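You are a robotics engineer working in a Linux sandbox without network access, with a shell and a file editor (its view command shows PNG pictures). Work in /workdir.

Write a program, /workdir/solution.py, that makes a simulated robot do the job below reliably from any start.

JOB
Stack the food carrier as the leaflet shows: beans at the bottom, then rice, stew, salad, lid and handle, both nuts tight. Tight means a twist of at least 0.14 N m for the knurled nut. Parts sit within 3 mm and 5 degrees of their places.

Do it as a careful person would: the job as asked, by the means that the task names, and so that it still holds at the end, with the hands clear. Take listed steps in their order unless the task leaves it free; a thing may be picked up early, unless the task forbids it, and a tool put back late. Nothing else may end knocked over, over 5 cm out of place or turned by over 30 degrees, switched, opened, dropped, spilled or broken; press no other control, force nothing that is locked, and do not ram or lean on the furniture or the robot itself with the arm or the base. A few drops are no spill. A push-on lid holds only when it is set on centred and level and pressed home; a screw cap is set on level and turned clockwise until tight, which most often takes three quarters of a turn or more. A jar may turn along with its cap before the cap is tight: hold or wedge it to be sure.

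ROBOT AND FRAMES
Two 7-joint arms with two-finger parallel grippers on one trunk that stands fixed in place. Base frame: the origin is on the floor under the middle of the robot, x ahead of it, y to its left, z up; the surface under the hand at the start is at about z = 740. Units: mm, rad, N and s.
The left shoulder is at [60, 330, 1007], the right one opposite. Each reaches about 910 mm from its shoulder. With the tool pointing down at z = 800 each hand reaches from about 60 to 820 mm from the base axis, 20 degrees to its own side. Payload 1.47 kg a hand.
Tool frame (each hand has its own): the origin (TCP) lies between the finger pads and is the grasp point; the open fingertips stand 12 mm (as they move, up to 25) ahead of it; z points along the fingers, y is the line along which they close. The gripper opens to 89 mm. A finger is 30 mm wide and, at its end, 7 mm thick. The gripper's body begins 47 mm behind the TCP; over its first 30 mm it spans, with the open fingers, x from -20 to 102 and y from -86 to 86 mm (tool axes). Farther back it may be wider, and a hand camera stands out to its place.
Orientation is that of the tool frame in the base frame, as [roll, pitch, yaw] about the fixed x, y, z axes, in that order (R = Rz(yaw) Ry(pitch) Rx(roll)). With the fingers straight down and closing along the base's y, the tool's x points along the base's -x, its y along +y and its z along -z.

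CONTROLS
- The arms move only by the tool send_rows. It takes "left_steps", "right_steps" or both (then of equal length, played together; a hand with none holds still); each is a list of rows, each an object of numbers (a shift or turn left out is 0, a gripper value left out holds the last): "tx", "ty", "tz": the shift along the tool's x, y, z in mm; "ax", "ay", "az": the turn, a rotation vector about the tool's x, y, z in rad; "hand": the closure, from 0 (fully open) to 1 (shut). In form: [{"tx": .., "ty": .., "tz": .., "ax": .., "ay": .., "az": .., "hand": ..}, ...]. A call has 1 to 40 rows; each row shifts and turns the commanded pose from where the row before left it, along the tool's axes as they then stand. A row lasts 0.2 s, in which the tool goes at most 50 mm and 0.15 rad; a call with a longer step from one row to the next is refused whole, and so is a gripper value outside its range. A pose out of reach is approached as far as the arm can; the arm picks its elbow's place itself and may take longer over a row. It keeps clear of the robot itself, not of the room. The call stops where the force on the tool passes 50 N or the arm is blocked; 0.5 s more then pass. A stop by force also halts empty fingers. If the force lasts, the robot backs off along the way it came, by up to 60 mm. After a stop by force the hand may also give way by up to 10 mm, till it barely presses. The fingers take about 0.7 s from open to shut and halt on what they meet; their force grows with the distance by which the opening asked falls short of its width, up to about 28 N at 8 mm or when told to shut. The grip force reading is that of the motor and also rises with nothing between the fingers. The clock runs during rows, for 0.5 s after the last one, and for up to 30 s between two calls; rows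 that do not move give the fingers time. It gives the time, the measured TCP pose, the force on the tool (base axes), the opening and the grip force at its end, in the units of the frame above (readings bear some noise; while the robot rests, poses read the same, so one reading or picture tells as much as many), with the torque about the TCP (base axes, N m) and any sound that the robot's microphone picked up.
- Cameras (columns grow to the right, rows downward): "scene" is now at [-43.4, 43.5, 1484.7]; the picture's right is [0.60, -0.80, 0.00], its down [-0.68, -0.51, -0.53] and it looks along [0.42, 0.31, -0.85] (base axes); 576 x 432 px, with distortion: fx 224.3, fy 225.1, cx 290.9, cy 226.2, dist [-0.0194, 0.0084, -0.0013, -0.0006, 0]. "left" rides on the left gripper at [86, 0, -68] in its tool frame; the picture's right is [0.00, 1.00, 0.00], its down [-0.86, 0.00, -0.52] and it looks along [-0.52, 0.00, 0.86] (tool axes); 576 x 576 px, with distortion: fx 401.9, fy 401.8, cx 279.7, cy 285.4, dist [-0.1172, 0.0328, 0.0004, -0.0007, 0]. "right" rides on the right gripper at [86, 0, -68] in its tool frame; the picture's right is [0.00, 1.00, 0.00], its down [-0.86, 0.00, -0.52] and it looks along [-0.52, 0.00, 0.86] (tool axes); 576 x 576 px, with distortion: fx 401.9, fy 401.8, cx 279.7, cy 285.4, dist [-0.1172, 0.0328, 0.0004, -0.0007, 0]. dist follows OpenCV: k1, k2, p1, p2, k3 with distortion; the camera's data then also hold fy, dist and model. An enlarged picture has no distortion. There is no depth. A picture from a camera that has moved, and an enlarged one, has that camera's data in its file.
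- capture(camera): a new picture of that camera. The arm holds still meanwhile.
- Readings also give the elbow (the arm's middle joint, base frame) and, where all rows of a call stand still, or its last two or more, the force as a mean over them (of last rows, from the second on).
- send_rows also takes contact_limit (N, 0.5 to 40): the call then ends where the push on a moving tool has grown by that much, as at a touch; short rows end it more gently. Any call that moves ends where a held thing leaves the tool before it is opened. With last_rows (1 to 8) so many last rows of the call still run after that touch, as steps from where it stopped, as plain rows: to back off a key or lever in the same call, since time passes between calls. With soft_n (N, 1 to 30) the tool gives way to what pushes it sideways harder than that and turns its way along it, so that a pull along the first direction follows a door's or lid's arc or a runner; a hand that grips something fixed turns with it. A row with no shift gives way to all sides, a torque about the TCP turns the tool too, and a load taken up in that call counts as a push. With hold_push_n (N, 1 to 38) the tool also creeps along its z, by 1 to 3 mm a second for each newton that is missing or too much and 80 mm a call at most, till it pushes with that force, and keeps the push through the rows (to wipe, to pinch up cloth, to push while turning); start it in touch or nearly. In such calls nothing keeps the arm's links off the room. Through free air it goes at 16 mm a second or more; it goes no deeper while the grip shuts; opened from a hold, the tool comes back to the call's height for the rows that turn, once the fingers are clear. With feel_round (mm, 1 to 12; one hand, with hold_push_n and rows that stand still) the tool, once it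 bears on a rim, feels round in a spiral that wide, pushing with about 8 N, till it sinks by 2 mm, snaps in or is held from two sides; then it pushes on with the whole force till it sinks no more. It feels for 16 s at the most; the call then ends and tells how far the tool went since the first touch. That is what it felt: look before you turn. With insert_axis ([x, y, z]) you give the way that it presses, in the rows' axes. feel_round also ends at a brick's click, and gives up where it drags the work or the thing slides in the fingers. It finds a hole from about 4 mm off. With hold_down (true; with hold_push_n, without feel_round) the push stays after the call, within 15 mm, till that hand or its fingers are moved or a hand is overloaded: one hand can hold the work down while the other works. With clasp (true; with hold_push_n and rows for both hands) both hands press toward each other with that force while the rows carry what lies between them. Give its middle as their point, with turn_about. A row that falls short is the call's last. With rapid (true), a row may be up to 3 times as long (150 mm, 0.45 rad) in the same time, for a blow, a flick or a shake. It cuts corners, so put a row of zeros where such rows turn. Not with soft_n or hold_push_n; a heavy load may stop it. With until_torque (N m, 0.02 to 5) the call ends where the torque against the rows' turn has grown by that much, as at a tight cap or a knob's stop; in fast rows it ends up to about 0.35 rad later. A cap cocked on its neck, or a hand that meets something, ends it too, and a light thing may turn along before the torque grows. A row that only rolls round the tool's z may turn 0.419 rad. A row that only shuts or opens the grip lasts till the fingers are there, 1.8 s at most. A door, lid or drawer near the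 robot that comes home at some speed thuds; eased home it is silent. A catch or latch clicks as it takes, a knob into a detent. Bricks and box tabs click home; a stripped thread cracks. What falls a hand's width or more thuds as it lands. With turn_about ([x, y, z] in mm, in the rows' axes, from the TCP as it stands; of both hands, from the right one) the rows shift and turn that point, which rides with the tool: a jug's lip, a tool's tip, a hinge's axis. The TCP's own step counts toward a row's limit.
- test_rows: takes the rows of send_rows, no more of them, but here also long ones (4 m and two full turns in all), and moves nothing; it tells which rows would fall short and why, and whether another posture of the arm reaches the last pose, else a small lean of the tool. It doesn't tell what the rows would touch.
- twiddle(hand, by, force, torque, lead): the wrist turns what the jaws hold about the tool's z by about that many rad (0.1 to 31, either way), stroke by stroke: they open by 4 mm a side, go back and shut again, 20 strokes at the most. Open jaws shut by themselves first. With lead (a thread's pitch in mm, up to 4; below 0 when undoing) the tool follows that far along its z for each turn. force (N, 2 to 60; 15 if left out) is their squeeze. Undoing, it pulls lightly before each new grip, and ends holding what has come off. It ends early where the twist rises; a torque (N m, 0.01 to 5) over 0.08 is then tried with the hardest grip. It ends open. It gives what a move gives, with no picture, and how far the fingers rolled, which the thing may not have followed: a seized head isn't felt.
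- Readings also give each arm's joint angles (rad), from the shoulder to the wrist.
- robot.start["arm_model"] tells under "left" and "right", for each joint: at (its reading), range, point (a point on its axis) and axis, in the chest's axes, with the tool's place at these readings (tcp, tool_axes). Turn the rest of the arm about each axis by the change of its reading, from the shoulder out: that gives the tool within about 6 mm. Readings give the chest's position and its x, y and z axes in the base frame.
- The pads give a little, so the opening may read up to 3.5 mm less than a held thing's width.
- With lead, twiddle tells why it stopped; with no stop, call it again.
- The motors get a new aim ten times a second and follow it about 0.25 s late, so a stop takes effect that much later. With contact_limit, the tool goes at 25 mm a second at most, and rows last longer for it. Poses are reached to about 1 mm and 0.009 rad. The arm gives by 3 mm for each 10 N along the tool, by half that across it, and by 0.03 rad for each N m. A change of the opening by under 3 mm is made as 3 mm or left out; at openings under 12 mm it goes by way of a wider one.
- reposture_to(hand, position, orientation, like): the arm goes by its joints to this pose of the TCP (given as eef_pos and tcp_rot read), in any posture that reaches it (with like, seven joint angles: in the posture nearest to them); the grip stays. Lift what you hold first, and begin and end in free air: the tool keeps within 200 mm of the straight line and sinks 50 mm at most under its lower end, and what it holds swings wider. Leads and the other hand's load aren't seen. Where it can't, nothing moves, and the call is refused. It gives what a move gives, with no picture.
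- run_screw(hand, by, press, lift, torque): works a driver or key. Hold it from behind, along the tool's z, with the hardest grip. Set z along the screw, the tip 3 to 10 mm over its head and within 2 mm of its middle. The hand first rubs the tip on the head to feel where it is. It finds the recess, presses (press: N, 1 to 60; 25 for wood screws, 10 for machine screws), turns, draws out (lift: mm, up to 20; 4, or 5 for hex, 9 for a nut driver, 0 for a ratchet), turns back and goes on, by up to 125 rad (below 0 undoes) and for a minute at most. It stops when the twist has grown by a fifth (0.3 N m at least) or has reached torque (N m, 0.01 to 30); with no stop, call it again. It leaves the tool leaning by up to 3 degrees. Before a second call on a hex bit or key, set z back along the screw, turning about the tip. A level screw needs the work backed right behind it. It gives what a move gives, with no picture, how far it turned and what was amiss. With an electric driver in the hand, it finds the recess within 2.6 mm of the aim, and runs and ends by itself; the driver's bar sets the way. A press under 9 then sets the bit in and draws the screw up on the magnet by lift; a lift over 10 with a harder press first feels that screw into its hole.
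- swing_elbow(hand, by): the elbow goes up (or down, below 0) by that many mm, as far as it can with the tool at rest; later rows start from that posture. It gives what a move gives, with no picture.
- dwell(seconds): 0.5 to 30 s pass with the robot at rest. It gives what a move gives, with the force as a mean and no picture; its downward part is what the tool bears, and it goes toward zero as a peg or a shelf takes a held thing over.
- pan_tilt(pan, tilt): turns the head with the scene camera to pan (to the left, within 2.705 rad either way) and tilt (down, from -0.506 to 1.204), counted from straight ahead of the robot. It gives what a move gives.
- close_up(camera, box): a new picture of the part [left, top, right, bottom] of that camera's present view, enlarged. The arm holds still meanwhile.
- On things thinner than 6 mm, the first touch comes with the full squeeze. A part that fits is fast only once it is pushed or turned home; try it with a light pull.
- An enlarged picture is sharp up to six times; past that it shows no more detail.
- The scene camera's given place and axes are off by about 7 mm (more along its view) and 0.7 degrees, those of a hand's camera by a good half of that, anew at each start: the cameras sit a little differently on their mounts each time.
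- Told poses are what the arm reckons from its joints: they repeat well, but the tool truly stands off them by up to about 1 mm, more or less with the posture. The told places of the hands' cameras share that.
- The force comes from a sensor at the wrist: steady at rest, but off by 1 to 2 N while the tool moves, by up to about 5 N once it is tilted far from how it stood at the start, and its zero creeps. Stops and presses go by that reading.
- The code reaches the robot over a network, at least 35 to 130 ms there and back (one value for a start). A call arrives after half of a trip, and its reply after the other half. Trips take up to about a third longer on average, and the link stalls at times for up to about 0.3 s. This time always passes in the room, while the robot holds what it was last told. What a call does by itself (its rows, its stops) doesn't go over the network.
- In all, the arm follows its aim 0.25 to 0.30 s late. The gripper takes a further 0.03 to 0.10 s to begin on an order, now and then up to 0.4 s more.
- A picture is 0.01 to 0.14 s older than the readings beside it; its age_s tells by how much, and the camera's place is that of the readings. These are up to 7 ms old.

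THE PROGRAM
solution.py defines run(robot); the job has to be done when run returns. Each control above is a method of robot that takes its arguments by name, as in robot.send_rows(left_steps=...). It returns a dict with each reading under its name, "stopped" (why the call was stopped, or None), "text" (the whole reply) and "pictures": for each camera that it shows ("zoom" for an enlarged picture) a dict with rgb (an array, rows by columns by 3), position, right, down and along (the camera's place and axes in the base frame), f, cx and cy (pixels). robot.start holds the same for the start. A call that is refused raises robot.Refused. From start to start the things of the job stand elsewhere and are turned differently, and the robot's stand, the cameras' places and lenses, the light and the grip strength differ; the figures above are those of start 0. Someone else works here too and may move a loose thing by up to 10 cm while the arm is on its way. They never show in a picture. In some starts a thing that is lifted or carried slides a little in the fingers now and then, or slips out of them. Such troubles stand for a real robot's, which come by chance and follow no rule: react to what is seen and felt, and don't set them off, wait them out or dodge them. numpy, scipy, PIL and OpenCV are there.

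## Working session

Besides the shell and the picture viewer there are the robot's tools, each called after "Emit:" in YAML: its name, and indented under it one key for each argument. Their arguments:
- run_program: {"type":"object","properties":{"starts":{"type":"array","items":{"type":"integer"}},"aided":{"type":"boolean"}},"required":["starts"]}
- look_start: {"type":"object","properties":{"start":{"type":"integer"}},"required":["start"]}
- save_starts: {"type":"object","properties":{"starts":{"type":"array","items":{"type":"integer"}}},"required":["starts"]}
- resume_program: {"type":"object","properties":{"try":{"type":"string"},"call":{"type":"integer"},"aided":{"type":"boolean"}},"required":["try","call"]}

Start 0 reads:
clock: 0.0
left_eef_pos: [445.6, 460.4, 1016.3]
left_tcp_rot: [-3.141, 0.0, -3.142]
left_force: [0.0, 0.0, 0.0]
left_moment: [0.0, 0.0, 0.0]
left_grip_width: 88.8
left_finger_force: 0.0
left_joint angles: [-1.33, -0.393, 0.867, 2.136, 0.309, 1.279, 2.55]
left_elbow: [80.0, 242.0, 1290.9]
right_eef_pos: [389.0, 44.4, 1100.2]
right_tcp_rot: [-3.141, 0.0, 3.142]
right_force: [0.0, 0.0, 0.0]
right_moment: [0.0, 0.0, 0.0]
right_grip_width: 88.8
right_finger_force: 0.1
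right_joint angles: [0.782, 0.077, 0.072, 1.567, -0.005, 1.497, -2.288]
right_elbow: [111.1, -275.0, 1294.9]
chest position: [0.1, 0.1, 1007.1]
chest axes: [[1.0, 0.0, 0.0], [0.0, 1.0, 0.0], [0.0, 0.0, 1.0]]
head pan, tilt: [0.637, 1.016]
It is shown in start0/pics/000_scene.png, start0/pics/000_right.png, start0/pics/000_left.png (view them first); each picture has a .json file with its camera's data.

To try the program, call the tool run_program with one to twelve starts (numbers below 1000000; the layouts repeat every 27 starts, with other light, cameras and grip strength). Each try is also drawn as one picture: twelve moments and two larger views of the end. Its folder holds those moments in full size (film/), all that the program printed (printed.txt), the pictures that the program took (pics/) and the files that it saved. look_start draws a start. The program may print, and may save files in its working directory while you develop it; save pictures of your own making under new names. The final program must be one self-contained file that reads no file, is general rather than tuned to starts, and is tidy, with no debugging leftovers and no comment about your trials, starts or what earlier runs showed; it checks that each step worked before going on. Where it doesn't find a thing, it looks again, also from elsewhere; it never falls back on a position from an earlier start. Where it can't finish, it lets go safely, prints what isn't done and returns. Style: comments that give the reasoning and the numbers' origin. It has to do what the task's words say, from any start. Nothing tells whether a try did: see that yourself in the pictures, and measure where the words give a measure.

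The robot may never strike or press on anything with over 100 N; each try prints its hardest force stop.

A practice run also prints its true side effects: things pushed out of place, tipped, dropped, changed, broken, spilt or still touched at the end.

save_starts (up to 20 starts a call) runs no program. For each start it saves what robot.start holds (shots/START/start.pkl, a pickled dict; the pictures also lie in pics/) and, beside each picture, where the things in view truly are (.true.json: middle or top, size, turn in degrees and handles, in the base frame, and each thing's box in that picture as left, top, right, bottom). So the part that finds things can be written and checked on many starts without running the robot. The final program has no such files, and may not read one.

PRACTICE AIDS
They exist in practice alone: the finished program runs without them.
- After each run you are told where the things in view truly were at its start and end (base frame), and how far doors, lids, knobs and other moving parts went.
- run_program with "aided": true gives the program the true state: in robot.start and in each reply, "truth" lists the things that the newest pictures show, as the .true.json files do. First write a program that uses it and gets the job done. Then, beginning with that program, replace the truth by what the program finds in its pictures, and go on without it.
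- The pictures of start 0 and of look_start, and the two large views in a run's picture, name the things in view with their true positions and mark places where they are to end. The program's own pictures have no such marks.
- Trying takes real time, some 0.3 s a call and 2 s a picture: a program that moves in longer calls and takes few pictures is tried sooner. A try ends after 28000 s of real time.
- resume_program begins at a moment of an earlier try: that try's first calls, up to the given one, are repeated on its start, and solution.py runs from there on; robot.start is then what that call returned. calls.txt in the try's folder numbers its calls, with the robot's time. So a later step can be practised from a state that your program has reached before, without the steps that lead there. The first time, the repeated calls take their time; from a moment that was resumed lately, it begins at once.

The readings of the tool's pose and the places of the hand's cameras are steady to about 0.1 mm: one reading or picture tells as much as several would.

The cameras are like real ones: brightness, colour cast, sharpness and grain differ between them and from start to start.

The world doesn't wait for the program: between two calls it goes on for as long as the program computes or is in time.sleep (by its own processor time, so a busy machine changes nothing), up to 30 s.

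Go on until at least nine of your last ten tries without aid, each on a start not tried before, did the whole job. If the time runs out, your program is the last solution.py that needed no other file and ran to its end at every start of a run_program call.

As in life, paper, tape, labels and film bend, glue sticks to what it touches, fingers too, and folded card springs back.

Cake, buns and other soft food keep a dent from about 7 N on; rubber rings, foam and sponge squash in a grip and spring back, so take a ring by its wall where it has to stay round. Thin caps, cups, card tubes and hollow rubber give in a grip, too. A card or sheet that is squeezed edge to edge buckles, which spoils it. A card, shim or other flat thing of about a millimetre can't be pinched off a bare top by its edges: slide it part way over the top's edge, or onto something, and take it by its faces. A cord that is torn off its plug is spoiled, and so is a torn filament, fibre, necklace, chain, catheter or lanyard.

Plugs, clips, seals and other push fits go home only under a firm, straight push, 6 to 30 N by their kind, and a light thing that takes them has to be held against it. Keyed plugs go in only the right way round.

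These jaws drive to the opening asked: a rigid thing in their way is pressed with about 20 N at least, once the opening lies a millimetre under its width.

```bash
cd /workdir; ls -laR . | head -50; cat start0/pics/*.json; nproc; free -g; python3 -c "import cv2, scipy, numpy; print(cv2.__version__, scipy.__version__, numpy.__version__)"
```

```text
.:
total 16
drwxr-xr-x  4 agent agent 4096 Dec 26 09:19 .
drwxr-xr-x 22 root  root  4096 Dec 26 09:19 ..
drwxr-xr-x  2 agent agent 4096 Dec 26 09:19 pics
drwxr-xr-x  3 agent agent 4096 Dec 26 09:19 start0

./pics:
total 8
drwxr-xr-x 2 agent agent 4096 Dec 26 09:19 .
drwxr-xr-x 4 agent agent 4096 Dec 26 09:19 ..

./start0:
total 12
drwxr-xr-x 3 agent agent 4096 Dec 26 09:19 .
drwxr-xr-x 4 agent agent 4096 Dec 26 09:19 ..
drwxr-xr-x 2 agent agent 4096 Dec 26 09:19 pics

./start0/pics:
total 1232
drwxr-xr-x 2 agent agent   4096 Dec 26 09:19 .
drwxr-xr-x 3 agent agent   4096 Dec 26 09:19 ..
-rw-r--r-- 1 agent agent    271 Jan  1  1970 000_left.json
-rw-r--r-- 1 agent agent 376821 Jan  1  1970 000_left.png
-rw-r--r-- 1 agent agent    269 Jan  1  1970 000_right.json
-rw-r--r-- 1 agent agent 451653 Jan  1  1970 000_right.png
-rw-r--r-- 1 agent agent    275 Jan  1  1970 000_scene.json
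-rw-r--r-- 1 agent agent 408683 Jan  1  1970 000_scene.png
{"position": [359.1, 460.4, 1084.3], "right": [-0.0017, 1.0, 0.0007], "down": [0.8558, 0.001, 0.5173], "along": [0.5173, 0.0015, -0.8558], "f": 401.9, "cx": 279.7, "cy": 285.4, "fy": 401.8, "dist": [-0.1172, 0.0328, 0.0004, -0.0007, 0], "model": "radial", "age_s": 0.031}{"position": [302.8, 43.1, 1167.5], "right": [-0.0009, 1.0, -0.0], "down": [0.8558, 0.0008, 0.5173], "along": [0.5173, 0.0004, -0.8558], "f": 401.9, "cx": 279.7, "cy": 285.4, "fy": 401.8, "dist": [-0.1172, 0.0328, 0.0004, -0.0007, 0], "model": "radial", "age_s": 0.038}{"position": [-43.4, 43.5, 1484.7], "right": [0.5955, -0.8033, 0.0], "down": [-0.6829, -0.5062, -0.5266], "along": [0.4231, 0.3136, -0.8501], "f": 224.3, "cx": 290.9, "cy": 226.2, "fy": 225.1, "dist": [-0.0194, 0.0084, -0.0013, -0.0006, 0], "model": "radial", "age_s": 0.025}2
               total        used        free      shared  buff/cache   available
Mem:               3           0           3           0           0           3
Swap:              0           0           0
4.12.0 1.16.1 2.3.5
```

View /workdir/start0/pics/000_scene.png

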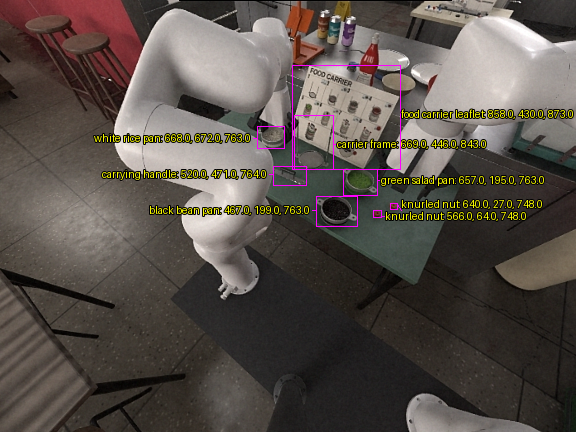

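View /workdir/start0/pics/000_right.png

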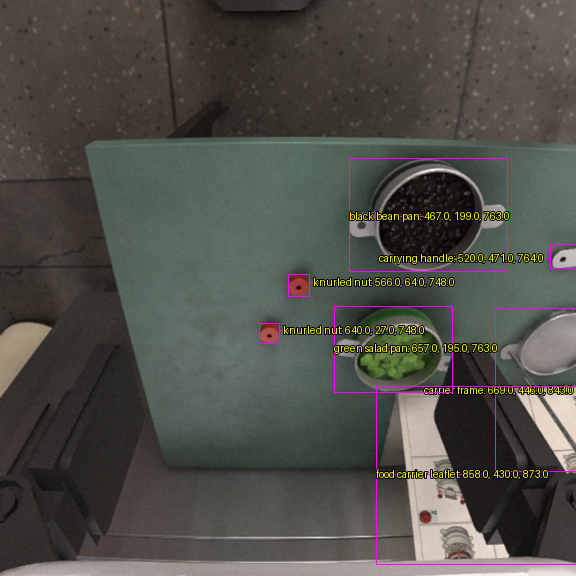

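View /workdir/start0/pics/000_left.png

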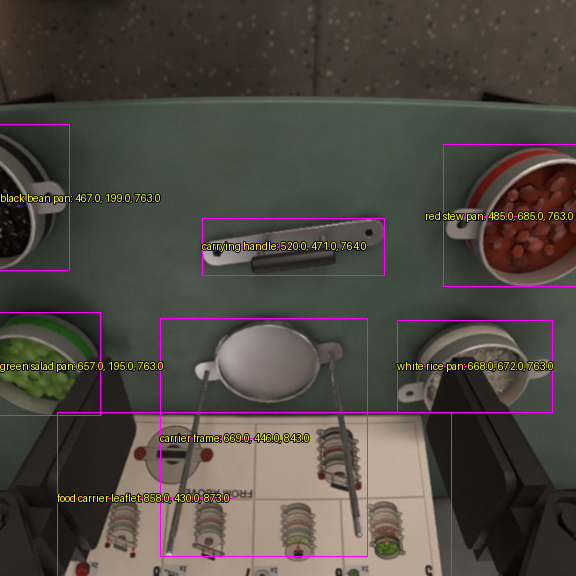

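Emit:
save_starts:
  starts: [0,1,2,3,4,5,6,7,8,9,10,11,12,13]

```text
shots/0: start.pkl, pics/000_scene.true.json, pics/000_right.true.json, pics/000_left.true.json
shots/1: start.pkl, pics/000_scene.true.json, pics/000_right.true.json, pics/000_left.true.json
shots/2: start.pkl, pics/000_scene.true.json, pics/000_right.true.json, pics/000_left.true.json
shots/3: start.pkl, pics/000_scene.true.json, pics/000_right.true.json, pics/000_left.true.json
shots/4: start.pkl, pics/000_scene.true.json, pics/000_right.true.json, pics/000_left.true.json
shots/5: start.pkl, pics/000_scene.true.json, pics/000_right.true.json, pics/000_left.true.json
shots/6: start.pkl, pics/000_scene.true.json, pics/000_right.true.json, pics/000_left.true.json
shots/7: start.pkl, pics/000_scene.true.json, pics/000_right.true.json, pics/000_left.true.json
shots/8: start.pkl, pics/000_scene.true.json, pics/000_right.true.json, pics/000_left.true.json
shots/9: start.pkl, pics/000_scene.true.json, pics/000_right.true.json, pics/000_left.true.json
shots/10: start.pkl, pics/000_scene.true.json, pics/000_right.true.json, pics/000_left.true.json
shots/11: start.pkl, pics/000_scene.true.json, pics/000_right.true.json, pics/000_left.true.json
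shots/12: start.pkl, pics/000_scene.true.json, pics/000_right.true.json, pics/000_left.true.json
shots/13: start.pkl, pics/000_scene.true.json, pics/000_right.true.json, pics/000_left.true.json
```

Emit:
look_start:
  start: 1

```text
clock: 0.0
left_eef_pos: [185.9, 710.2, 1027.1]
left_tcp_rot: [3.142, 0.0, -3.142]
left_force: [0.0, 0.0, 0.0]
left_moment: [0.0, 0.0, 0.0]
left_grip_width: 88.8
left_finger_force: 0.1
left_joint angles: [-1.251, -0.264, 0.0, 2.142, 0.0, 1.264, 1.892]
left_elbow: [52.1, 306.0, 1304.0]
right_eef_pos: [390.4, 28.4, 1094.3]
right_tcp_rot: [-3.141, 0.0, 3.141]
right_force: [0.0, 0.0, 0.0]
right_moment: [0.0, 0.0, 0.0]
right_grip_width: 88.8
right_finger_force: 0.1
right_joint angles: [0.745, 0.037, 0.084, 1.634, -0.003, 1.471, -2.313]
right_elbow: [102.9, -283.9, 1297.9]
chest position: [0.0, 0.1, 1007.1]
chest axes: [[1.0, 0.0, 0.0], [0.0, 1.0, 0.0], [0.0, 0.0, 1.0]]
head pan, tilt: [0.454, 0.86]
pictures: runs/002_start1/pics/000_scene.png, runs/002_start1/pics/000_right.png, runs/002_start1/pics/000_left.png
```

```bash
cd /workdir; ls -R shots/0 runs; for f in shots/0/pics/*.true.json; do echo $f; cat $f; echo; done; python3 -c "
import pickle
s=pickle.load(open('shots/0/start.pkl','rb'))
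for k,v in s.items():
    if k=='pictures':
        for c,p in v.items(): print(c,{a:(b if a!='rgb' else b.shape) for a,b in p.items()})
    else: print(k,repr(v))
"
```

```text
runs:
002_start1

runs/002_start1:
pics

runs/002_start1/pics:
000_left.json
000_left.png
000_right.json
000_right.png
000_scene.json
000_scene.png

shots/0:
pics
start.pkl

shots/0/pics:
000_left.json
000_left.png
000_left.true.json
000_right.json
000_right.png
000_right.true.json
000_scene.json
000_scene.png
000_scene.true.json
shots/0/pics/000_left.true.json
{"time_s": 0.0, "things": [{"name": "carrier frame", "centre": [669.0, 446.0, 843.0], "size": [170.0, 120.0, 206.0], "yaw": -78.0, "tilt": 0, "foot_top_z": [740.0, 945.0], "box": [160, 318, 367, 556]}, {"name": "black bean pan", "centre": [467.0, 199.0, 763.0], "size": [170.0, 116.0, 46.0], "yaw": 95.0, "tilt": 0, "foot_top_z": [740.0, 786.0], "box": [-31, 124, 69, 270]}, {"name": "white rice pan", "centre": [668.0, 672.0, 763.0], "size": [170.0, 116.0, 46.0], "yaw": -77.0, "tilt": 0, "foot_top_z": [740.0, 786.0], "box": [397, 320, 552, 412]}, {"name": "red stew pan", "centre": [485.0, 685.0, 763.0], "size": [170.0, 116.0, 46.0], "yaw": -89.0, "tilt": 0, "foot_top_z": [740.0, 786.0], "box": [443, 144, 589, 286]}, {"name": "green salad pan", "centre": [657.0, 195.0, 763.0], "size": [170.0, 116.0, 46.0], "yaw": -102.0, "tilt": 0, "foot_top_z": [740.0, 786.0], "box": [-31, 312, 100, 415]}, {"name": "carrying handle", "centre": [520.0, 471.0, 764.0], "size": [172.0, 26.0, 48.0], "yaw": 98.0, "tilt": 0, "foot_top_z": [740.0, 788.0], "box": [202, 218, 384, 275]}, {"name": "knurled nut", "centre": [566.0, 64.0, 748.0], "size": [25.0, 25.0, 16.0], "yaw": -106.0, "tilt": 0, "foot_top_z": [740.0, 756.0]}, {"name": "knurled nut", "centre": [640.0, 27.0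, 748.0], "size": [25.0, 25.0, 16.0], "yaw": -41.0, "tilt": 0, "foot_top_z": [740.0, 756.0]}, {"name": "food carrier leaflet", "centre": [858.0, 430.0, 873.0], "size": [420.0, 193.0, 265.0], "yaw": -90.0, "tilt": 0, "foot_top_z": [740.0, 1005.0], "box": [57, 412, 451, 585]}]}
shots/0/pics/000_right.true.json
{"time_s": 0.0, "things": [{"name": "carrier frame", "centre": [669.0, 446.0, 843.0], "size": [170.0, 120.0, 206.0], "yaw": -78.0, "tilt": 0, "foot_top_z": [740.0, 945.0], "box": [495, 308, 589, 471]}, {"name": "black bean pan", "centre": [467.0, 199.0, 763.0], "size": [170.0, 116.0, 46.0], "yaw": 95.0, "tilt": 0, "foot_top_z": [740.0, 786.0], "box": [349, 158, 507, 271]}, {"name": "white rice pan", "centre": [668.0, 672.0, 763.0], "size": [170.0, 116.0, 46.0], "yaw": -77.0, "tilt": 0, "foot_top_z": [740.0, 786.0]}, {"name": "red stew pan", "centre": [485.0, 685.0, 763.0], "size": [170.0, 116.0, 46.0], "yaw": -89.0, "tilt": 0, "foot_top_z": [740.0, 786.0]}, {"name": "green salad pan", "centre": [657.0, 195.0, 763.0], "size": [170.0, 116.0, 46.0], "yaw": -102.0, "tilt": 0, "foot_top_z": [740.0, 786.0], "box": [334, 306, 452, 392]}, {"name": "carrying handle", "centre": [520.0, 471.0, 764.0], "size": [172.0, 26.0, 48.0], "yaw": 98.0, "tilt": 0, "foot_top_z": [740.0, 788.0], "box": [550, 244, 589, 268]}, {"name": "knurled nut", "centre": [566.0, 64.0, 748.0], "size": [25.0, 25.0, 16.0], "yaw": -106.0, "tilt": 0, "foot_top_z": [740.0, 756.0], "box": [288, 274, 309, 296]}, {"name": "knurled nut", "centre": [640.0, 27.0, 748.0], "size": [25.0, 25.0, 16.0], "yaw": -41.0, "tilt": 0, "foot_top_z": [740.0, 756.0], "box": [259, 323, 279, 343]}, {"name": "food carrier leaflet", "centre": [858.0, 430.0, 873.0], "size": [420.0, 193.0, 265.0], "yaw": -90.0, "tilt": 0, "foot_top_z":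 [740.0, 1005.0], "box": [376, 386, 588, 564]}]}
shots/0/pics/000_scene.true.json
{"time_s": 0.0, "things": [{"name": "carrier frame", "centre": [669.0, 446.0, 843.0], "size": [170.0, 120.0, 206.0], "yaw": -78.0, "tilt": 0, "foot_top_z": [740.0, 945.0], "box": [294, 115, 333, 169]}, {"name": "black bean pan", "centre": [467.0, 199.0, 763.0], "size": [170.0, 116.0, 46.0], "yaw": 95.0, "tilt": 0, "foot_top_z": [740.0, 786.0], "box": [316, 196, 357, 226]}, {"name": "white rice pan", "centre": [668.0, 672.0, 763.0], "size": [170.0, 116.0, 46.0], "yaw": -77.0, "tilt": 0, "foot_top_z": [740.0, 786.0], "box": [257, 126, 284, 148]}, {"name": "red stew pan", "centre": [485.0, 685.0, 763.0], "size": [170.0, 116.0, 46.0], "yaw": -89.0, "tilt": 0, "foot_top_z": [740.0, 786.0]}, {"name": "green salad pan", "centre": [657.0, 195.0, 763.0], "size": [170.0, 116.0, 46.0], "yaw": -102.0, "tilt": 0, "foot_top_z": [740.0, 786.0], "box": [343, 169, 377, 195]}, {"name": "carrying handle", "centre": [520.0, 471.0, 764.0], "size": [172.0, 26.0, 48.0], "yaw": 98.0, "tilt": 0, "foot_top_z": [740.0, 788.0], "box": [273, 166, 306, 185]}, {"name": "knurled nut", "centre": [566.0, 64.0, 748.0], "size": [25.0, 25.0, 16.0], "yaw": -106.0, "tilt": 0, "foot_top_z": [740.0, 756.0], "box": [373, 210, 381, 217]}, {"name": "knurled nut", "centre": [640.0, 27.0, 748.0], "size": [25.0, 25.0, 16.0], "yaw": -41.0, "tilt": 0, "foot_top_z": [740.0, 756.0], "box": [390, 203, 397, 209]}, {"name": "food carrier leaflet", "centre": [858.0, 430.0, 873.0], "size": [420.0, 193.0, 265.0], "yaw": -90.0, "tilt": 0, "foot_top_z": [740.0, 1005.0], "box": [292, 65, 400, 169]}]}
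stopped None
text 'clock: 0.0\nleft_eef_pos: [445.6, 460.4, 1016.3]\nleft_tcp_rot: [-3.141, 0.0, -3.142]\nleft_force: [0.0, 0.0, 0.0]\nleft_moment: [0.0, 0.0, 0.0]\nleft_grip_width: 88.8\nleft_finger_force: 0.0\nleft_joint angles: [-1.33, -0.393, 0.867, 2.136, 0.309, 1.279, 2.55]\nleft_elbow: [80.0, 242.0, 1290.9]\nright_eef_pos: [389.0, 44.4, 1100.2]\nright_tcp_rot: [-3.141, 0.0, 3.142]\nright_force: [0.0, 0.0, 0.0]\nright_moment: [0.0, 0.0, 0.0]\nright_grip_width: 88.8\nright_finger_force: 0.1\nright_joint angles: [0.782, 0.077, 0.072, 1.567, -0.005, 1.497, -2.288]\nright_elbow: [111.1, -275.0, 1294.9]\nchest position: [0.1, 0.1, 1007.1]\nchest axes: [[1.0, 0.0, 0.0], [0.0, 1.0, 0.0], [0.0, 0.0, 1.0]]\nhead pan, tilt: [0.637, 1.016]'
clock 0.0
left_eef_pos [445.6, 460.4, 1016.3]
left_tcp_rot [-3.141, 0.0, -3.142]
left_force [0.0, 0.0, 0.0]
left_moment [0.0, 0.0, 0.0]
left_grip_width 88.8
left_finger_force 0.0
left_joint angles [-1.33, -0.393, 0.867, 2.136, 0.309, 1.279, 2.55]
left_elbow [80.0, 242.0, 1290.9]
right_eef_pos [389.0, 44.4, 1100.2]
right_tcp_rot [-3.141, 0.0, 3.142]
right_force [0.0, 0.0, 0.0]
right_moment [0.0, 0.0, 0.0]
right_grip_width 88.8
right_finger_force 0.1
right_joint angles [0.782, 0.077, 0.072, 1.567, -0.005, 1.497, -2.288]
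right_elbow [111.1, -275.0, 1294.9]
chest position [0.1, 0.1, 1007.1]
chest axes [[1.0, 0.0, 0.0], [0.0, 1.0, 0.0], [0.0, 0.0, 1.0]]
head pan, tilt [0.637, 1.016]
scene {'position': array([ -43.4,   43.5, 1484.7]), 'right': array([ 0.5955, -0.8033,  0.    ]), 'down': array([-0.6829, -0.5062, -0.5266]), 'along': array([ 0.4231,  0.3136, -0.8501]), 'f': 224.3, 'cx': 290.9, 'cy': 226.2, 'fy': 225.1, 'dist': array([-0.0194,  0.0084, -0.0013, -0.0006,  0.    ]), 'model': 'radial', 'age_s': 0.025, 'rgb': (432, 576, 3)}
right {'position': array([ 302.8,   43.1, 1167.5]), 'right': array([-9.e-04,  1.e+00, -0.e+00]), 'down': array([8.558e-01, 8.000e-04, 5.173e-01]), 'along': array([ 5.173e-01,  4.000e-04, -8.558e-01]), 'f': 401.9, 'cx': 279.7, 'cy': 285.4, 'fy': 401.8, 'dist': array([-0.1172,  0.0328,  0.0004, -0.0007,  0.    ]), 'model': 'radial', 'age_s': 0.038, 'rgb': (576, 576, 3)}
left {'position': array([ 359.1,  460.4, 1084.3]), 'right': array([-1.7e-03,  1.0e+00,  7.0e-04]), 'down': array([0.8558, 0.001 , 0.5173]), 'along': array([ 0.5173,  0.0015, -0.8558]), 'f': 401.9, 'cx': 279.7, 'cy': 285.4, 'fy': 401.8, 'dist': array([-0.1172,  0.0328,  0.0004, -0.0007,  0.    ]), 'model': 'radial', 'age_s': 0.031, 'rgb': (576, 576, 3)}
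arm_model {'left': {'at': [-1.33081, -0.392, 0.86813, 2.13628, 0.30857, 1.27985, 2.5494], 'range': [[-3.05433, 3.05433], [-2.02458, 2.05949], [-3.05433, 3.05433], [-0.05236, 3.15905], [-3.05433, 3.05433], [-1.65806, 3.10669], [-3.05433, 3.05433]], 'point': [[60.0, 330.0, 0.0], [60.0, 330.0, 0.0], [33.4, 221.3, 270.8], [79.8, 242.2, 283.7], [382.6, 417.9, 256.2], [382.6, 417.9, 256.2], [445.6, 460.4, 159.2]], 'axis': [[0.0, 0.0, -1.0], [-0.9713, 0.2377, 0.0], [0.0908, 0.371, -0.9242], [-0.4601, 0.8387, 0.2915], [-0.7944, -0.5355, 0.2868], [-0.5588, 0.8293, 0.0006], [0.0003, -0.0005, 1.0]], 'slides': [False, False, False, False, False, False, False], 'tcp': [445.5, 460.5, 9.4], 'tool_axes': [[-1.0, -0.0007, 0.0003], [-0.0007, 1.0, 0.0005], [-0.0003, 0.0005, -1.0]]}, 'right': {'at': [0.78226, 0.07767, 0.07121, 1.56696, -0.00541, 1.49732, -2.28795], 'range': [[-3.05433, 3.05433], [-2.02458, 2.05949], [-3.05433, 3.05433], [-0.05236, 3.15905], [-3.05433, 3.05433], [-1.65806, 3.10669], [-3.05433, 3.05433]], 'point': [[60.0, -330.0, 0.0], [60.0, -330.0, 0.0], [76.1, -314.0, 292.1], [110.5, -274.5, 288.1], [339.0, -13.0, 340.2], [339.0, -13.0, 340.2], [388.9, 44.3, 243.2]], 'axis': [[0.0, 0.0, 1.0], [-0.7049, 0.7093, 0.0], [0.055, 0.0547, 0.997], [-0.7535, 0.6574, 0.0055], [0.6553, 0.7518, -0.0735], [-0.7538, 0.6571, 0.0001], [-0.0002, 0.0, -1.0]], 'slides': [False, False, False, False, False, False, False], 'tcp': [388.9, 44.2, 93.4], 'tool_axes': [[-1.0, -0.0001, 0.0002], [-0.0001, 1.0, 0.0], [-0.0002, 0.0, -1.0]]}}
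```

Emit:
save_starts:
  starts: [14,15,16,17,18,19,20,21,22,23,24,25,26]

```text
shots/14: start.pkl, pics/000_scene.true.json, pics/000_right.true.json, pics/000_left.true.json
shots/15: start.pkl, pics/000_scene.true.json, pics/000_right.true.json, pics/000_left.true.json
shots/16: start.pkl, pics/000_scene.true.json, pics/000_right.true.json, pics/000_left.true.json
shots/17: start.pkl, pics/000_scene.true.json, pics/000_right.true.json, pics/000_left.true.json
shots/18: start.pkl, pics/000_scene.true.json, pics/000_right.true.json, pics/000_left.true.json
shots/19: start.pkl, pics/000_scene.true.json, pics/000_right.true.json, pics/000_left.true.json
shots/20: start.pkl, pics/000_scene.true.json, pics/000_right.true.json, pics/000_left.true.json
shots/21: start.pkl, pics/000_scene.true.json, pics/000_right.true.json, pics/000_left.true.json
shots/22: start.pkl, pics/000_scene.true.json, pics/000_right.true.json, pics/000_left.true.json
shots/23: start.pkl, pics/000_scene.true.json, pics/000_right.true.json, pics/000_left.true.json
shots/24: start.pkl, pics/000_scene.true.json, pics/000_right.true.json, pics/000_left.true.json
shots/25: start.pkl, pics/000_scene.true.json, pics/000_right.true.json, pics/000_left.true.json
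shots/26: start.pkl, pics/000_scene.true.json, pics/000_right.true.json, pics/000_left.true.json
```

View /workdir/runs/002_start1/pics/000_scene.png

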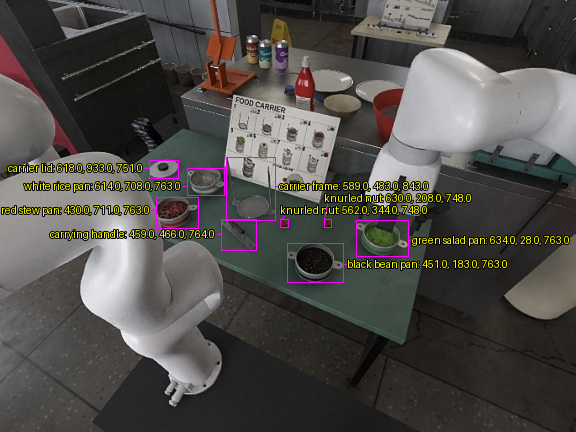

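```bash
cd /workdir; cat > tab.py <<'E'
import json,glob,pickle
for s in range(27):
    th={}
    for c in ('scene','left','right'):
        try: d=json.load(open(f'shots/{s}/pics/000_{c}.true.json'))
        except: continue
        for t in d['things']:
            th[(t['name'],tuple(t['centre']))]=t
    st=pickle.load(open(f'shots/{s}/start.pkl','rb'))
    print('==',s,st['left_eef_pos'],st['right_eef_pos'],st['head pan, tilt'],st['chest position'], st['pictures']['scene']['position'])
    for k in sorted(th):
        t=th[k]; print('   ',t['name'][:16].ljust(16),t['centre'],t['size'],t['yaw'],t['foot_top_z'], {a:b for a,b in t.items() if a not in('name','centre','size','yaw','tilt','foot_top_z','box')} or '')
E
python3 tab.py | head -170
```

```text
== 0 [445.6, 460.4, 1016.3] [389.0, 44.4, 1100.2] [0.637, 1.016] [0.1, 0.1, 1007.1] [ -43.4   43.5 1484.7]
    black bean pan   [467.0, 199.0, 763.0] [170.0, 116.0, 46.0] 95.0 [740.0, 786.0] 
    carrier frame    [669.0, 446.0, 843.0] [170.0, 120.0, 206.0] -78.0 [740.0, 945.0] 
    carrying handle  [520.0, 471.0, 764.0] [172.0, 26.0, 48.0] 98.0 [740.0, 788.0] 
    food carrier lea [858.0, 430.0, 873.0] [420.0, 193.0, 265.0] -90.0 [740.0, 1005.0] 
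    green salad pan  [657.0, 195.0, 763.0] [170.0, 116.0, 46.0] -102.0 [740.0, 786.0] 
    knurled nut      [566.0, 64.0, 748.0] [25.0, 25.0, 16.0] -106.0 [740.0, 756.0] 
    knurled nut      [640.0, 27.0, 748.0] [25.0, 25.0, 16.0] -41.0 [740.0, 756.0] 
    red stew pan     [485.0, 685.0, 763.0] [170.0, 116.0, 46.0] -89.0 [740.0, 786.0] 
    white rice pan   [668.0, 672.0, 763.0] [170.0, 116.0, 46.0] -77.0 [740.0, 786.0] 
== 1 [185.9, 710.2, 1027.1] [390.4, 28.4, 1094.3] [0.454, 0.86] [0.0, 0.1, 1007.1] [ -27.3   36.3 1496.9]
    black bean pan   [451.0, 183.0, 763.0] [170.0, 116.0, 46.0] -79.0 [740.0, 786.0] 
    carrier frame    [589.0, 483.0, 843.0] [170.0, 120.0, 206.0] -84.0 [740.0, 945.0] 
    carrier lid      [618.0, 933.0, 751.0] [118.0, 118.0, 23.0] 154.0 [740.0, 763.0] 
    carrying handle  [459.0, 466.0, 764.0] [172.0, 26.0, 48.0] -108.0 [740.0, 788.0] 
    green salad pan  [634.0, 28.0, 763.0] [170.0, 116.0, 46.0] 85.0 [740.0, 786.0] 
    knurled nut      [562.0, 344.0, 748.0] [25.0, 25.0, 16.0] 22.0 [740.0, 756.0] 
    knurled nut      [630.0, 208.0, 748.0] [25.0, 25.0, 16.0] 104.0 [740.0, 756.0] 
    red stew pan     [430.0, 711.0, 763.0] [170.0, 116.0, 46.0] 123.0 [740.0, 786.0] 
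    white rice pan   [614.0, 708.0, 763.0] [170.0, 116.0, 46.0] -92.0 [740.0, 786.0] 
== 2 [388.5, 456.8, 1102.0] [385.3, 70.3, 1074.8] [0.602, 0.853] [0.2, -0.2, 1006.9] [ -33.4   47.2 1497.4]
    black bean pan   [425.0, 303.0, 763.0] [170.0, 116.0, 46.0] -92.0 [740.0, 786.0] 
    carrier frame    [539.0, 533.0, 843.0] [170.0, 120.0, 206.0] 17.0 [740.0, 945.0] 
    carrier lid      [563.0, 971.0, 751.0] [118.0, 118.0, 23.0] -49.0 [740.0, 763.0] 
    carrying handle  [362.0, 513.0, 764.0] [172.0, 26.0, 48.0] 99.0 [740.0, 788.0] 
    green salad pan  [575.0, 314.0, 763.0] [170.0, 116.0, 46.0] -89.0 [740.0, 786.0] 
    knurled nut      [375.0, 178.0, 748.0] [25.0, 25.0, 16.0] -27.0 [740.0, 756.0] 
    knurled nut      [583.0, 84.0, 748.0] [25.0, 25.0, 16.0] 111.0 [740.0, 756.0] 
    red stew pan     [385.0, 728.0, 763.0] [170.0, 116.0, 46.0] -96.0 [740.0, 786.0] 
    white rice pan   [561.0, 736.0, 763.0] [170.0, 116.0, 46.0] -101.0 [740.0, 786.0] 
== 3 [476.2, 444.4, 993.5] [502.8, 26.9, 1035.0] [0.344, 0.686] [-0.3, -0.1, 1006.9] [ -15.6   30.9 1512.2]
    black bean pan   [543.0, 154.0, 763.0] [170.0, 116.0, 46.0] -173.0 [740.0, 786.0] 
    carrier frame    [660.0, 397.0, 843.0] [170.0, 120.0, 206.0] -83.0 [740.0, 945.0] 
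    carrier lid      [646.0, 839.0, 751.0] [118.0, 118.0, 23.0] 40.0 [740.0, 763.0] 
    carrying handle  [518.0, 335.0, 764.0] [172.0, 26.0, 48.0] 62.0 [740.0, 788.0] 
    green salad pan  [716.0, 173.0, 763.0] [170.0, 116.0, 46.0] 96.0 [740.0, 786.0] 
    knurled nut      [552.0, 17.0, 748.0] [25.0, 25.0, 16.0] -107.0 [740.0, 756.0] 
    knurled nut      [777.0, 5.0, 748.0] [25.0, 25.0, 16.0] -112.0 [740.0, 756.0] 
    red stew pan     [533.0, 642.0, 763.0] [170.0, 116.0, 46.0] -87.0 [740.0, 786.0] 
    white rice pan   [711.0, 623.0, 763.0] [170.0, 116.0, 46.0] -87.0 [740.0, 786.0] 
== 4 [382.4, 415.1, 1100.6] [387.2, 56.2, 1050.5] [0.403, 0.831] [-0.1, -0.0, 1006.9] [ -24.1   33.2 1499.3]
    black bean pan   [476.0, 188.0, 763.0] [170.0, 116.0, 46.0] -85.0 [740.0, 786.0] 
    carrier frame    [636.0, 413.0, 843.0] [170.0, 120.0, 206.0] -99.0 [740.0, 945.0] 
    carrier lid      [650.0, 873.0, 751.0] [118.0, 118.0, 23.0] 25.0 [740.0, 763.0] 
    carrying handle  [483.0, 402.0, 764.0] [172.0, 26.0, 48.0] 49.0 [740.0, 788.0] 
    green salad pan  [673.0, 205.0, 763.0] [170.0, 116.0, 46.0] -100.0 [740.0, 786.0] 
    knurled nut      [676.0, 63.0, 748.0] [25.0, 25.0, 16.0] 18.0 [740.0, 756.0] 
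    knurled nut      [813.0, 8.0, 748.0] [25.0, 25.0, 16.0] -130.0 [740.0, 756.0] 
    red stew pan     [520.0, 675.0, 763.0] [170.0, 116.0, 46.0] 86.0 [740.0, 786.0] 
    white rice pan   [668.0, 658.0, 763.0] [170.0, 116.0, 46.0] -87.0 [740.0, 786.0] 
== 5 [381.5, 384.3, 1103.7] [462.2, 17.1, 1047.1] [0.286, 0.85] [-0.0, 0.1, 1006.9] [ -21.8   23.6 1497.8]
    black bean pan   [543.0, 82.0, 763.0] [170.0, 116.0, 46.0] 166.0 [740.0, 786.0] 
    carrier frame    [700.0, 376.0, 843.0] [170.0, 120.0, 206.0] -79.0 [740.0, 945.0] 
    carrier lid      [771.0, 788.0, 751.0] [118.0, 118.0, 23.0] 2.0 [740.0, 763.0] 
    carrying handle  [530.0, 325.0, 764.0] [172.0, 26.0, 48.0] -114.0 [740.0, 788.0] 
    green salad pan  [714.0, 169.0, 763.0] [170.0, 116.0, 46.0] -88.0 [740.0, 786.0] 
    knurled nut      [681.0, -26.0, 748.0] [25.0, 25.0, 16.0] 105.0 [740.0, 756.0] 
    knurled nut      [743.0, -77.0, 748.0] [25.0, 25.0, 16.0] -142.0 [740.0, 756.0] 
    red stew pan     [538.0, 639.0, 763.0] [170.0, 116.0, 46.0] -50.0 [740.0, 786.0] 
    white rice pan   [723.0, 580.0, 763.0] [170.0, 116.0, 46.0] -81.0 [740.0, 786.0] 
== 6 [418.3, 475.3, 1087.1] [460.8, 43.8, 1025.0] [0.559, 0.902] [-0.2, 0.0, 1007.0] [ -33.9   42.6 1493.4]
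    black bean pan   [427.0, 140.0, 763.0] [170.0, 116.0, 46.0] 106.0 [740.0, 786.0] 
    carrier frame    [579.0, 486.0, 843.0] [170.0, 120.0, 206.0] -42.0 [740.0, 945.0] 
    carrier lid      [653.0, 901.0, 751.0] [118.0, 118.0, 23.0] -66.0 [740.0, 763.0] 
    carrying handle  [438.0, 496.0, 764.0] [172.0, 26.0, 48.0] -94.0 [740.0, 788.0] 
    green salad pan  [598.0, 217.0, 763.0] [170.0, 116.0, 46.0] -89.0 [740.0, 786.0] 
    knurled nut      [536.0, 84.0, 748.0] [25.0, 25.0, 16.0] -8.0 [740.0, 756.0] 
    knurled nut      [601.0, 54.0, 748.0] [25.0, 25.0, 16.0] -141.0 [740.0, 756.0] 
    red stew pan     [430.0, 723.0, 763.0] [170.0, 116.0, 46.0] 113.0 [740.0, 786.0] 
    white rice pan   [615.0, 694.0, 763.0] [170.0, 116.0, 46.0] -87.0 [740.0, 786.0] 
== 7 [412.2, 490.4, 1078.6] [462.7, 2.8, 1084.3] [0.469, 0.859] [-0.1, 0.0, 1007.0] [ -27.9   37.7 1497.1]
    black bean pan   [445.0, 256.0, 763.0] [170.0, 116.0, 46.0] 171.0 [740.0, 786.0] 
    carrier frame    [546.0, 496.0, 843.0] [170.0, 120.0, 206.0] -88.0 [740.0, 945.0] 
    carrier lid      [640.0, 915.0, 751.0] [118.0, 118.0, 23.0] 123.0 [740.0, 763.0] 
    carrying handle  [410.0, 449.0, 764.0] [172.0, 26.0, 48.0] 60.0 [740.0, 788.0] 
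    green salad pan  [610.0, 265.0, 763.0] [170.0, 116.0, 46.0] -90.0 [740.0, 786.0] 
    knurled nut      [593.0, 128.0, 748.0] [25.0, 25.0, 16.0] -33.0 [740.0, 756.0] 
    knurled nut      [690.0, 20.0, 748.0] [25.0, 25.0, 16.0] -120.0 [740.0, 756.0] 
    red stew pan     [422.0, 805.0, 763.0] [170.0, 116.0, 46.0] -117.0 [740.0, 786.0] 
    white rice pan   [610.0, 695.0, 763.0] [170.0, 116.0, 46.0] -90.0 [740.0, 786.0] 
== 8 [432.9, 472.6, 998.1] [390.8, 26.3, 1081.0] [0.597, 0.901] [-0.0, 0.1, 1006.8] [ -35.3   45.3 1493.7]
    black bean pan   [560.0, 146.0, 763.0] [170.0, 116.0, 46.0] 89.0 [740.0, 786.0] 
    carrier frame    [652.0, 371.0, 843.0] [170.0, 120.0, 206.0] 93.0 [740.0, 945.0] 
    carrier lid      [639.0, 830.0, 751.0] [118.0, 118.0, 23.0] 45.0 [740.0, 763.0] 
    carrying handle  [530.0, 386.0, 764.0] [172.0, 26.0, 48.0] -99.0 [740.0, 788.0] 
    green salad pan  [709.0, 174.0, 763.0] [170.0, 116.0, 46.0] -84.0 [740.0, 786.0] 
    knurled nut      [609.0, -37.0, 748.0] [25.0, 25.0, 16.0] -144.0 [740.0, 756.0] 
    knurled nut      [742.0, 51.0, 748.0] [25.0, 25.0, 16.0] -90.0 [740.0, 756.0] 
    red stew pan     [557.0, 636.0, 763.0] [170.0, 116.0, 46.0] -82.0 [740.0, 786.0] 
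    white rice pan   [727.0, 577.0, 763.0] [170.0, 116.0, 46.0] -96.0 [740.0, 786.0] 
== 9 [321.9, 495.2, 1064.0] [386.7, 62.0, 1058.8] [0.408, 0.827] [0.0, -0.1, 1006.9] [ -24.1   33.6 1499.7]
    black bean pan   [477.0, 188.0, 763.0] [170.0, 116.0, 46.0] -92.0 [740.0, 786.0] 
    carrier frame    [607.0, 401.0, 843.0] [170.0, 120.0, 206.0] 2.0 [740.0, 945.0] 
    carrier lid      [531.0, 852.0, 751.0] [118.0, 118.0, 23.0] 178.0 [740.0, 763.0] 
    carrying handle  [464.0, 393.0, 764.0] [172.0, 26.0, 48.0] 97.0 [740.0, 788.0] 
    green salad pan  [671.0, 233.0, 763.0] [170.0, 116.0, 46.0] -85.0 [740.0, 786.0] 
    knurled nut      [582.0, 109.0, 748.0] [25.0, 25.0, 16.0] -45.0 [740.0, 756.0] 
    knurled nut      [662.0, -13.0, 748.0] [25.0, 25.0, 16.0] 175.0 [740.0, 756.0] 
    red stew pan     [485.0, 672.0, 763.0] [170.0, 116.0, 46.0] -129.0 [740.0, 786.0] 
    white rice pan   [676.0, 649.0, 763.0] [170.0, 116.0, 46.0] -83.0 [740.0, 786.0] 
== 10 [423.2, 490.8, 1048.4] [462.9, 13.4, 1014.9] [0.417, 0.841] [0.2, 0.2, 1007.0] [ -25.2   34.  1498.5]
    black bean pan   [526.0, 191.0, 763.0] [170.0, 116.0, 46.0] 101.0 [740.0, 786.0] 
    carrier frame    [703.0, 447.0, 843.0] [170.0, 120.0, 206.0] -75.0 [740.0, 945.0] 
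    carrier lid      [724.0, 849.0, 751.0] [118.0, 118.0, 23.0] 133.0 [740.0, 763.0] 
    carrying handle  [506.0, 474.0, 764.0] [172.0, 26.0, 48.0] -74.0 [740.0, 788.0] 
    green salad pan  [701.0, 213.0, 763.0] [170.0, 116.0, 46.0] -92.0 [740.0, 786.0] 
    knurled nut      [719.0, 80.0, 748.0] [25.0, 25.0, 16.0] -130.0 [740.0, 756.0] 
    knurled nut      [752.0, -11.0, 748.0] [25.0, 25.0, 16.0] 130.0 [740.0, 756.0] 
    red stew pan     [560.0, 796.0, 763.0] [170.0, 116.0, 46.0] -90.0 [740.0, 786.0] 
    white rice pan   [704.0, 657.0, 763.0] [170.0, 116.0, 46.0] -86.0 [740.0, 786.0] 
== 11 [404.9, 395.1, 1034.7] [462.4, 15.5, 1100.7] [0.449, 0.866] [-0.0, -0.2, 1006.9] [ -27.5   35.9 1496.5]
    black bean pan   [505.0, 133.0, 763.0] [170.0, 116.0, 46.0] 121.0 [740.0, 786.0] 
    carrier frame    [692.0, 372.0, 843.0] [170.0, 120.0, 206.0] -82.0 [740.0, 945.0] 
    carrier lid      [794.0, 793.0, 751.0] [118.0, 118.0, 23.0] -24.0 [740.0, 763.0] 
    carrying handle  [559.0, 443.0, 764.0] [172.0, 26.0, 48.0] -97.0 [740.0, 788.0] 
    green salad pan  [704.0, 177.0, 763.0] [170.0, 116.0, 46.0] -92.0 [740.0, 786.0] 
    knurled nut      [531.0, -26.0, 748.0] [25.0, 25.0, 16.0] -110.0 [740.0, 756.0] 
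    knurled nut      [715.0, 6.0, 748.0] [25.0, 25.0, 16.0] 163.0 [740.0, 756.0] 
    red stew pan     [563.0, 640.0, 763.0] [170.0, 116.0, 46.0] -84.0 [740.0, 786.0] 
    white rice pan   [715.0, 598.0, 763.0] [170.0, 116.0, 46.0] -82.0 [740.0, 786.0] 
== 12 [407.3, 346.8, 1074.0] [462.6, 7.3, 1097.9] [0.344, 0.834] [-0.1, -0.1, 1007.0] [ -22.6   28.5 1499. ]
    black bean pan   [535.0, 132.0, 763.0] [170.0, 116.0, 46.0] -97.0 [740.0, 786.0] 
    carrier frame    [710.0, 313.0, 843.0] [170.0, 120.0, 206.0] 110.0 [740.0, 945.0] 
    carrier lid      [730.0, 743.0, 751.0] [118.0, 118.0, 23.0] 24.0 [740.0, 763.0] 
    carrying handle  [550.0, 369.0, 764.0] [172.0, 26.0, 48.0] -117.0 [740.0, 788.0] 
    green salad pan  [694.0, 109.0, 763.0] [170.0, 116.0, 46.0] -92.0 [740.0, 786.0] 
    knurled nut      [682.0, -14.0, 748.0] [25.0, 25.0, 16.0] 66.0 [740.0, 756.0] 
    knurled nut      [763.0, -52.0, 748.0] [25.0, 25.0, 16.0] 43.0 [740.0, 756.0] 
    red stew pan     [543.0, 621.0, 763.0] [170.0, 116.0, 46.0] -86.0 [740.0, 786.0] 
    white rice pan   [714.0, 542.0, 763.0] [170.0, 116.0, 46.0] -77.0 [740.0, 786.0] 
== 13 [404.3, 497.4, 1075.4] [462.2, -16.1, 1036.6] [0.312, 0.834] [0.0, -0.1, 1006.9] [ -19.    26.7 1496. ]
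    black bean pan   [545.0, 134.0, 763.0] [170.0, 116.0, 46.0] 80.0 [740.0, 786.0] 
    carrier frame    [683.0, 377.0, 843.0] [170.0, 120.0, 206.0] -2.0 [740.0, 945.0] 
    carrier lid      [684.0, 854.0, 751.0] [118.0, 118.0, 23.0] -43.0 [740.0, 763.0] 
    carrying handle  [517.0, 373.0, 764.0] [172.0, 26.0, 48.0] -79.0 [740.0, 788.0] 
    green salad pan  [714.0, 192.0, 763.0] [170.0, 116.0, 46.0] 85.0 [740.0, 786.0] 
    knurled nut      [656.0, 68.0, 748.0] [25.0, 25.0, 16.0] -174.0 [740.0, 756.0] 
    knurled nut      [681.0, -39.0, 748.0] [25.0, 25.0, 16.0] -3.0 [740.0, 756.0] 
    red stew pan     [545.0, 601.0, 763.0] [170.0, 116.0, 46.0] 87.0 [740.0, 786.0] 
    white rice pan   [723.0, 588.0, 763.0] [170.0, 116.0, 46.0] -86.0 [740.0, 786.0] 
== 14 [406.9, 426.2, 1094.6] [459.5, -57.3, 1005.9] [0.232, 0.829] [-0.0, 0.0, 1007.3] [ -19.5   19.4 1499.5]
    black bean pan   [540.0, 10.0, 763.0] [170.0, 116.0, 46.0] 111.0 [740.0, 786.0] 
    carrier frame    [678.0, 321.0, 843.0] [170.0, 120.0, 206.0] -95.0 [740.0, 945.0] 
    carrier lid      [609.0, 805.0, 751.0] [118.0, 118.0, 23.0] -161.0 [740.0, 763.0] 
    carrying handle  [517.0, 320.0, 764.0] [172.0, 26.0, 48.0] -87.0 [740.0, 788.0] 
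    green salad pan  [728.0, 91.0, 763.0] [170.0, 116.0, 46.0] -90.0 [740.0, 786.0] 
    knurled nut      [719.0, -165.0, 748.0] [25.0, 25.0, 16.0] 29.0 [740.0, 756.0] 
    knurled nut      [860.0, 39.0, 748.0] [25.0, 25.0, 16.0] -159.0 [740.0, 756.0] 
    red stew pan     [573.0, 564.0, 763.0] [170.0, 116.0, 46.0] -86.0 [740.0, 786.0] 
    white rice pan   [735.0, 525.0, 763.0] [170.0, 116.0, 46.0] -91.0 [740.0, 786.0] 
== 15 [368.8, 524.3, 1080.3] [458.0, 66.4, 1035.8] [0.438, 0.812] [0.0, 0.0, 1006.9] [ -24.4   36.3 1501. ]
    black bean pan   [565.0, 199.0, 763.0] [170.0, 116.0, 46.0] -84.0 [740.0, 786.0] 
    carrier frame    [664.0, 437.0, 843.0] [170.0, 120.0, 206.0] 66.0 [740.0, 945.0] 
    carrier lid      [561.0, 841.0, 751.0] [118.0, 118.0, 23.0] 39.0 [740.0, 763.0] 
    carrying handle  [531.0, 401.0, 764.0] [172.0, 26.0, 48.0] -93.0 [740.0, 788.0] 
    green salad pan  [710.0, 215.0, 763.0] [170.0, 116.0, 46.0] -90.0 [740.0, 786.0] 
    knurled nut      [571.0, 71.0, 748.0] [25.0, 25.0, 16.0] 95.0 [740.0, 756.0] 
    knurled nut      [637.0, 0.0, 748.0] [25.0, 25.0, 16.0] 29.0 [740.0, 756.0] 
    red stew pan     [525.0, 644.0, 763.0] [170.0, 116.0, 46.0] -92.0 [740.0, 786.0] 
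    white rice pan   [709.0, 651.0, 763.0] [170.0, 116.0, 46.0] -89.0 [740.0, 786.0] 
== 16 [185.5, 710.2, 1074.7] [385.1, 68.6, 1059.3] [0.372, 0.81] [-0.1, -0.0, 1007.2] [ -22.1   31.2 1501.1]
    black bean pan   [507.0, 233.0, 763.0] [170.0, 116.0, 46.0] -83.0 [740.0, 786.0] 
    carrier frame    [624.0, 423.0, 843.0] [170.0, 120.0, 206.0] 10.0 [740.0, 945.0] 
    carrier lid      [713.0, 891.0, 751.0] [118.0, 118.0, 23.0] 80.0 [740.0, 763.0] 
    carrying handle  [473.0, 496.0, 764.0] [172.0, 26.0, 48.0] -75.0 [740.0, 788.0] 
    green salad pan  [663.0, 206.0, 763.0] [170.0, 116.0, 46.0] -87.0 [740.0, 786.0] 
    knurled nut      [523.0, 79.0, 748.0] [25.0, 25.0, 16.0] 12.0 [740.0, 756.0] 
    knurled nut      [806.0, 12.0, 748.0] [25.0, 25.0, 16.0] 61.0 [740.0, 756.0] 
    red stew pan     [500.0, 799.0, 763.0] [170.0, 116.0, 46.0] 65.0 [740.0, 786.0] 
    white rice pan   [667.0, 634.0, 763.0] [170.0, 116.0, 46.0] -91.0 [740.0, 786.0] 
```

```bash
cd /workdir; cat > mont.py <<'E'
import sys,cv2,numpy as np
def mont(files,out,cols,scale=1.0):
    ims=[cv2.imread(f) for f in files]
    h=max(i.shape[0] for i in ims); w=max(i.shape[1] for i in ims)
    rows=(len(ims)+cols-1)//cols
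    M=np.zeros((rows*h,cols*w,3),np.uint8)
    for k,i in enumerate(ims):
        M[k//cols*h:k//cols*h+i.shape[0],k%cols*w:k%cols*w+i.shape[1]]=i
    if scale!=1: M=cv2.resize(M,None,fx=scale,fy=scale,interpolation=cv2.INTER_AREA)
    cv2.imwrite(out,M)
if __name__=='__main__':
    mont(sys.argv[4:],sys.argv[1],int(sys.argv[2]),float(sys.argv[3]))
E
python3 mont.py pics/m.png 3 1 $(for s in 2 3 4 5 6 7 8 9 10; do echo shots/$s/pics/000_scene.png; done)
```

```text
(no output)
```

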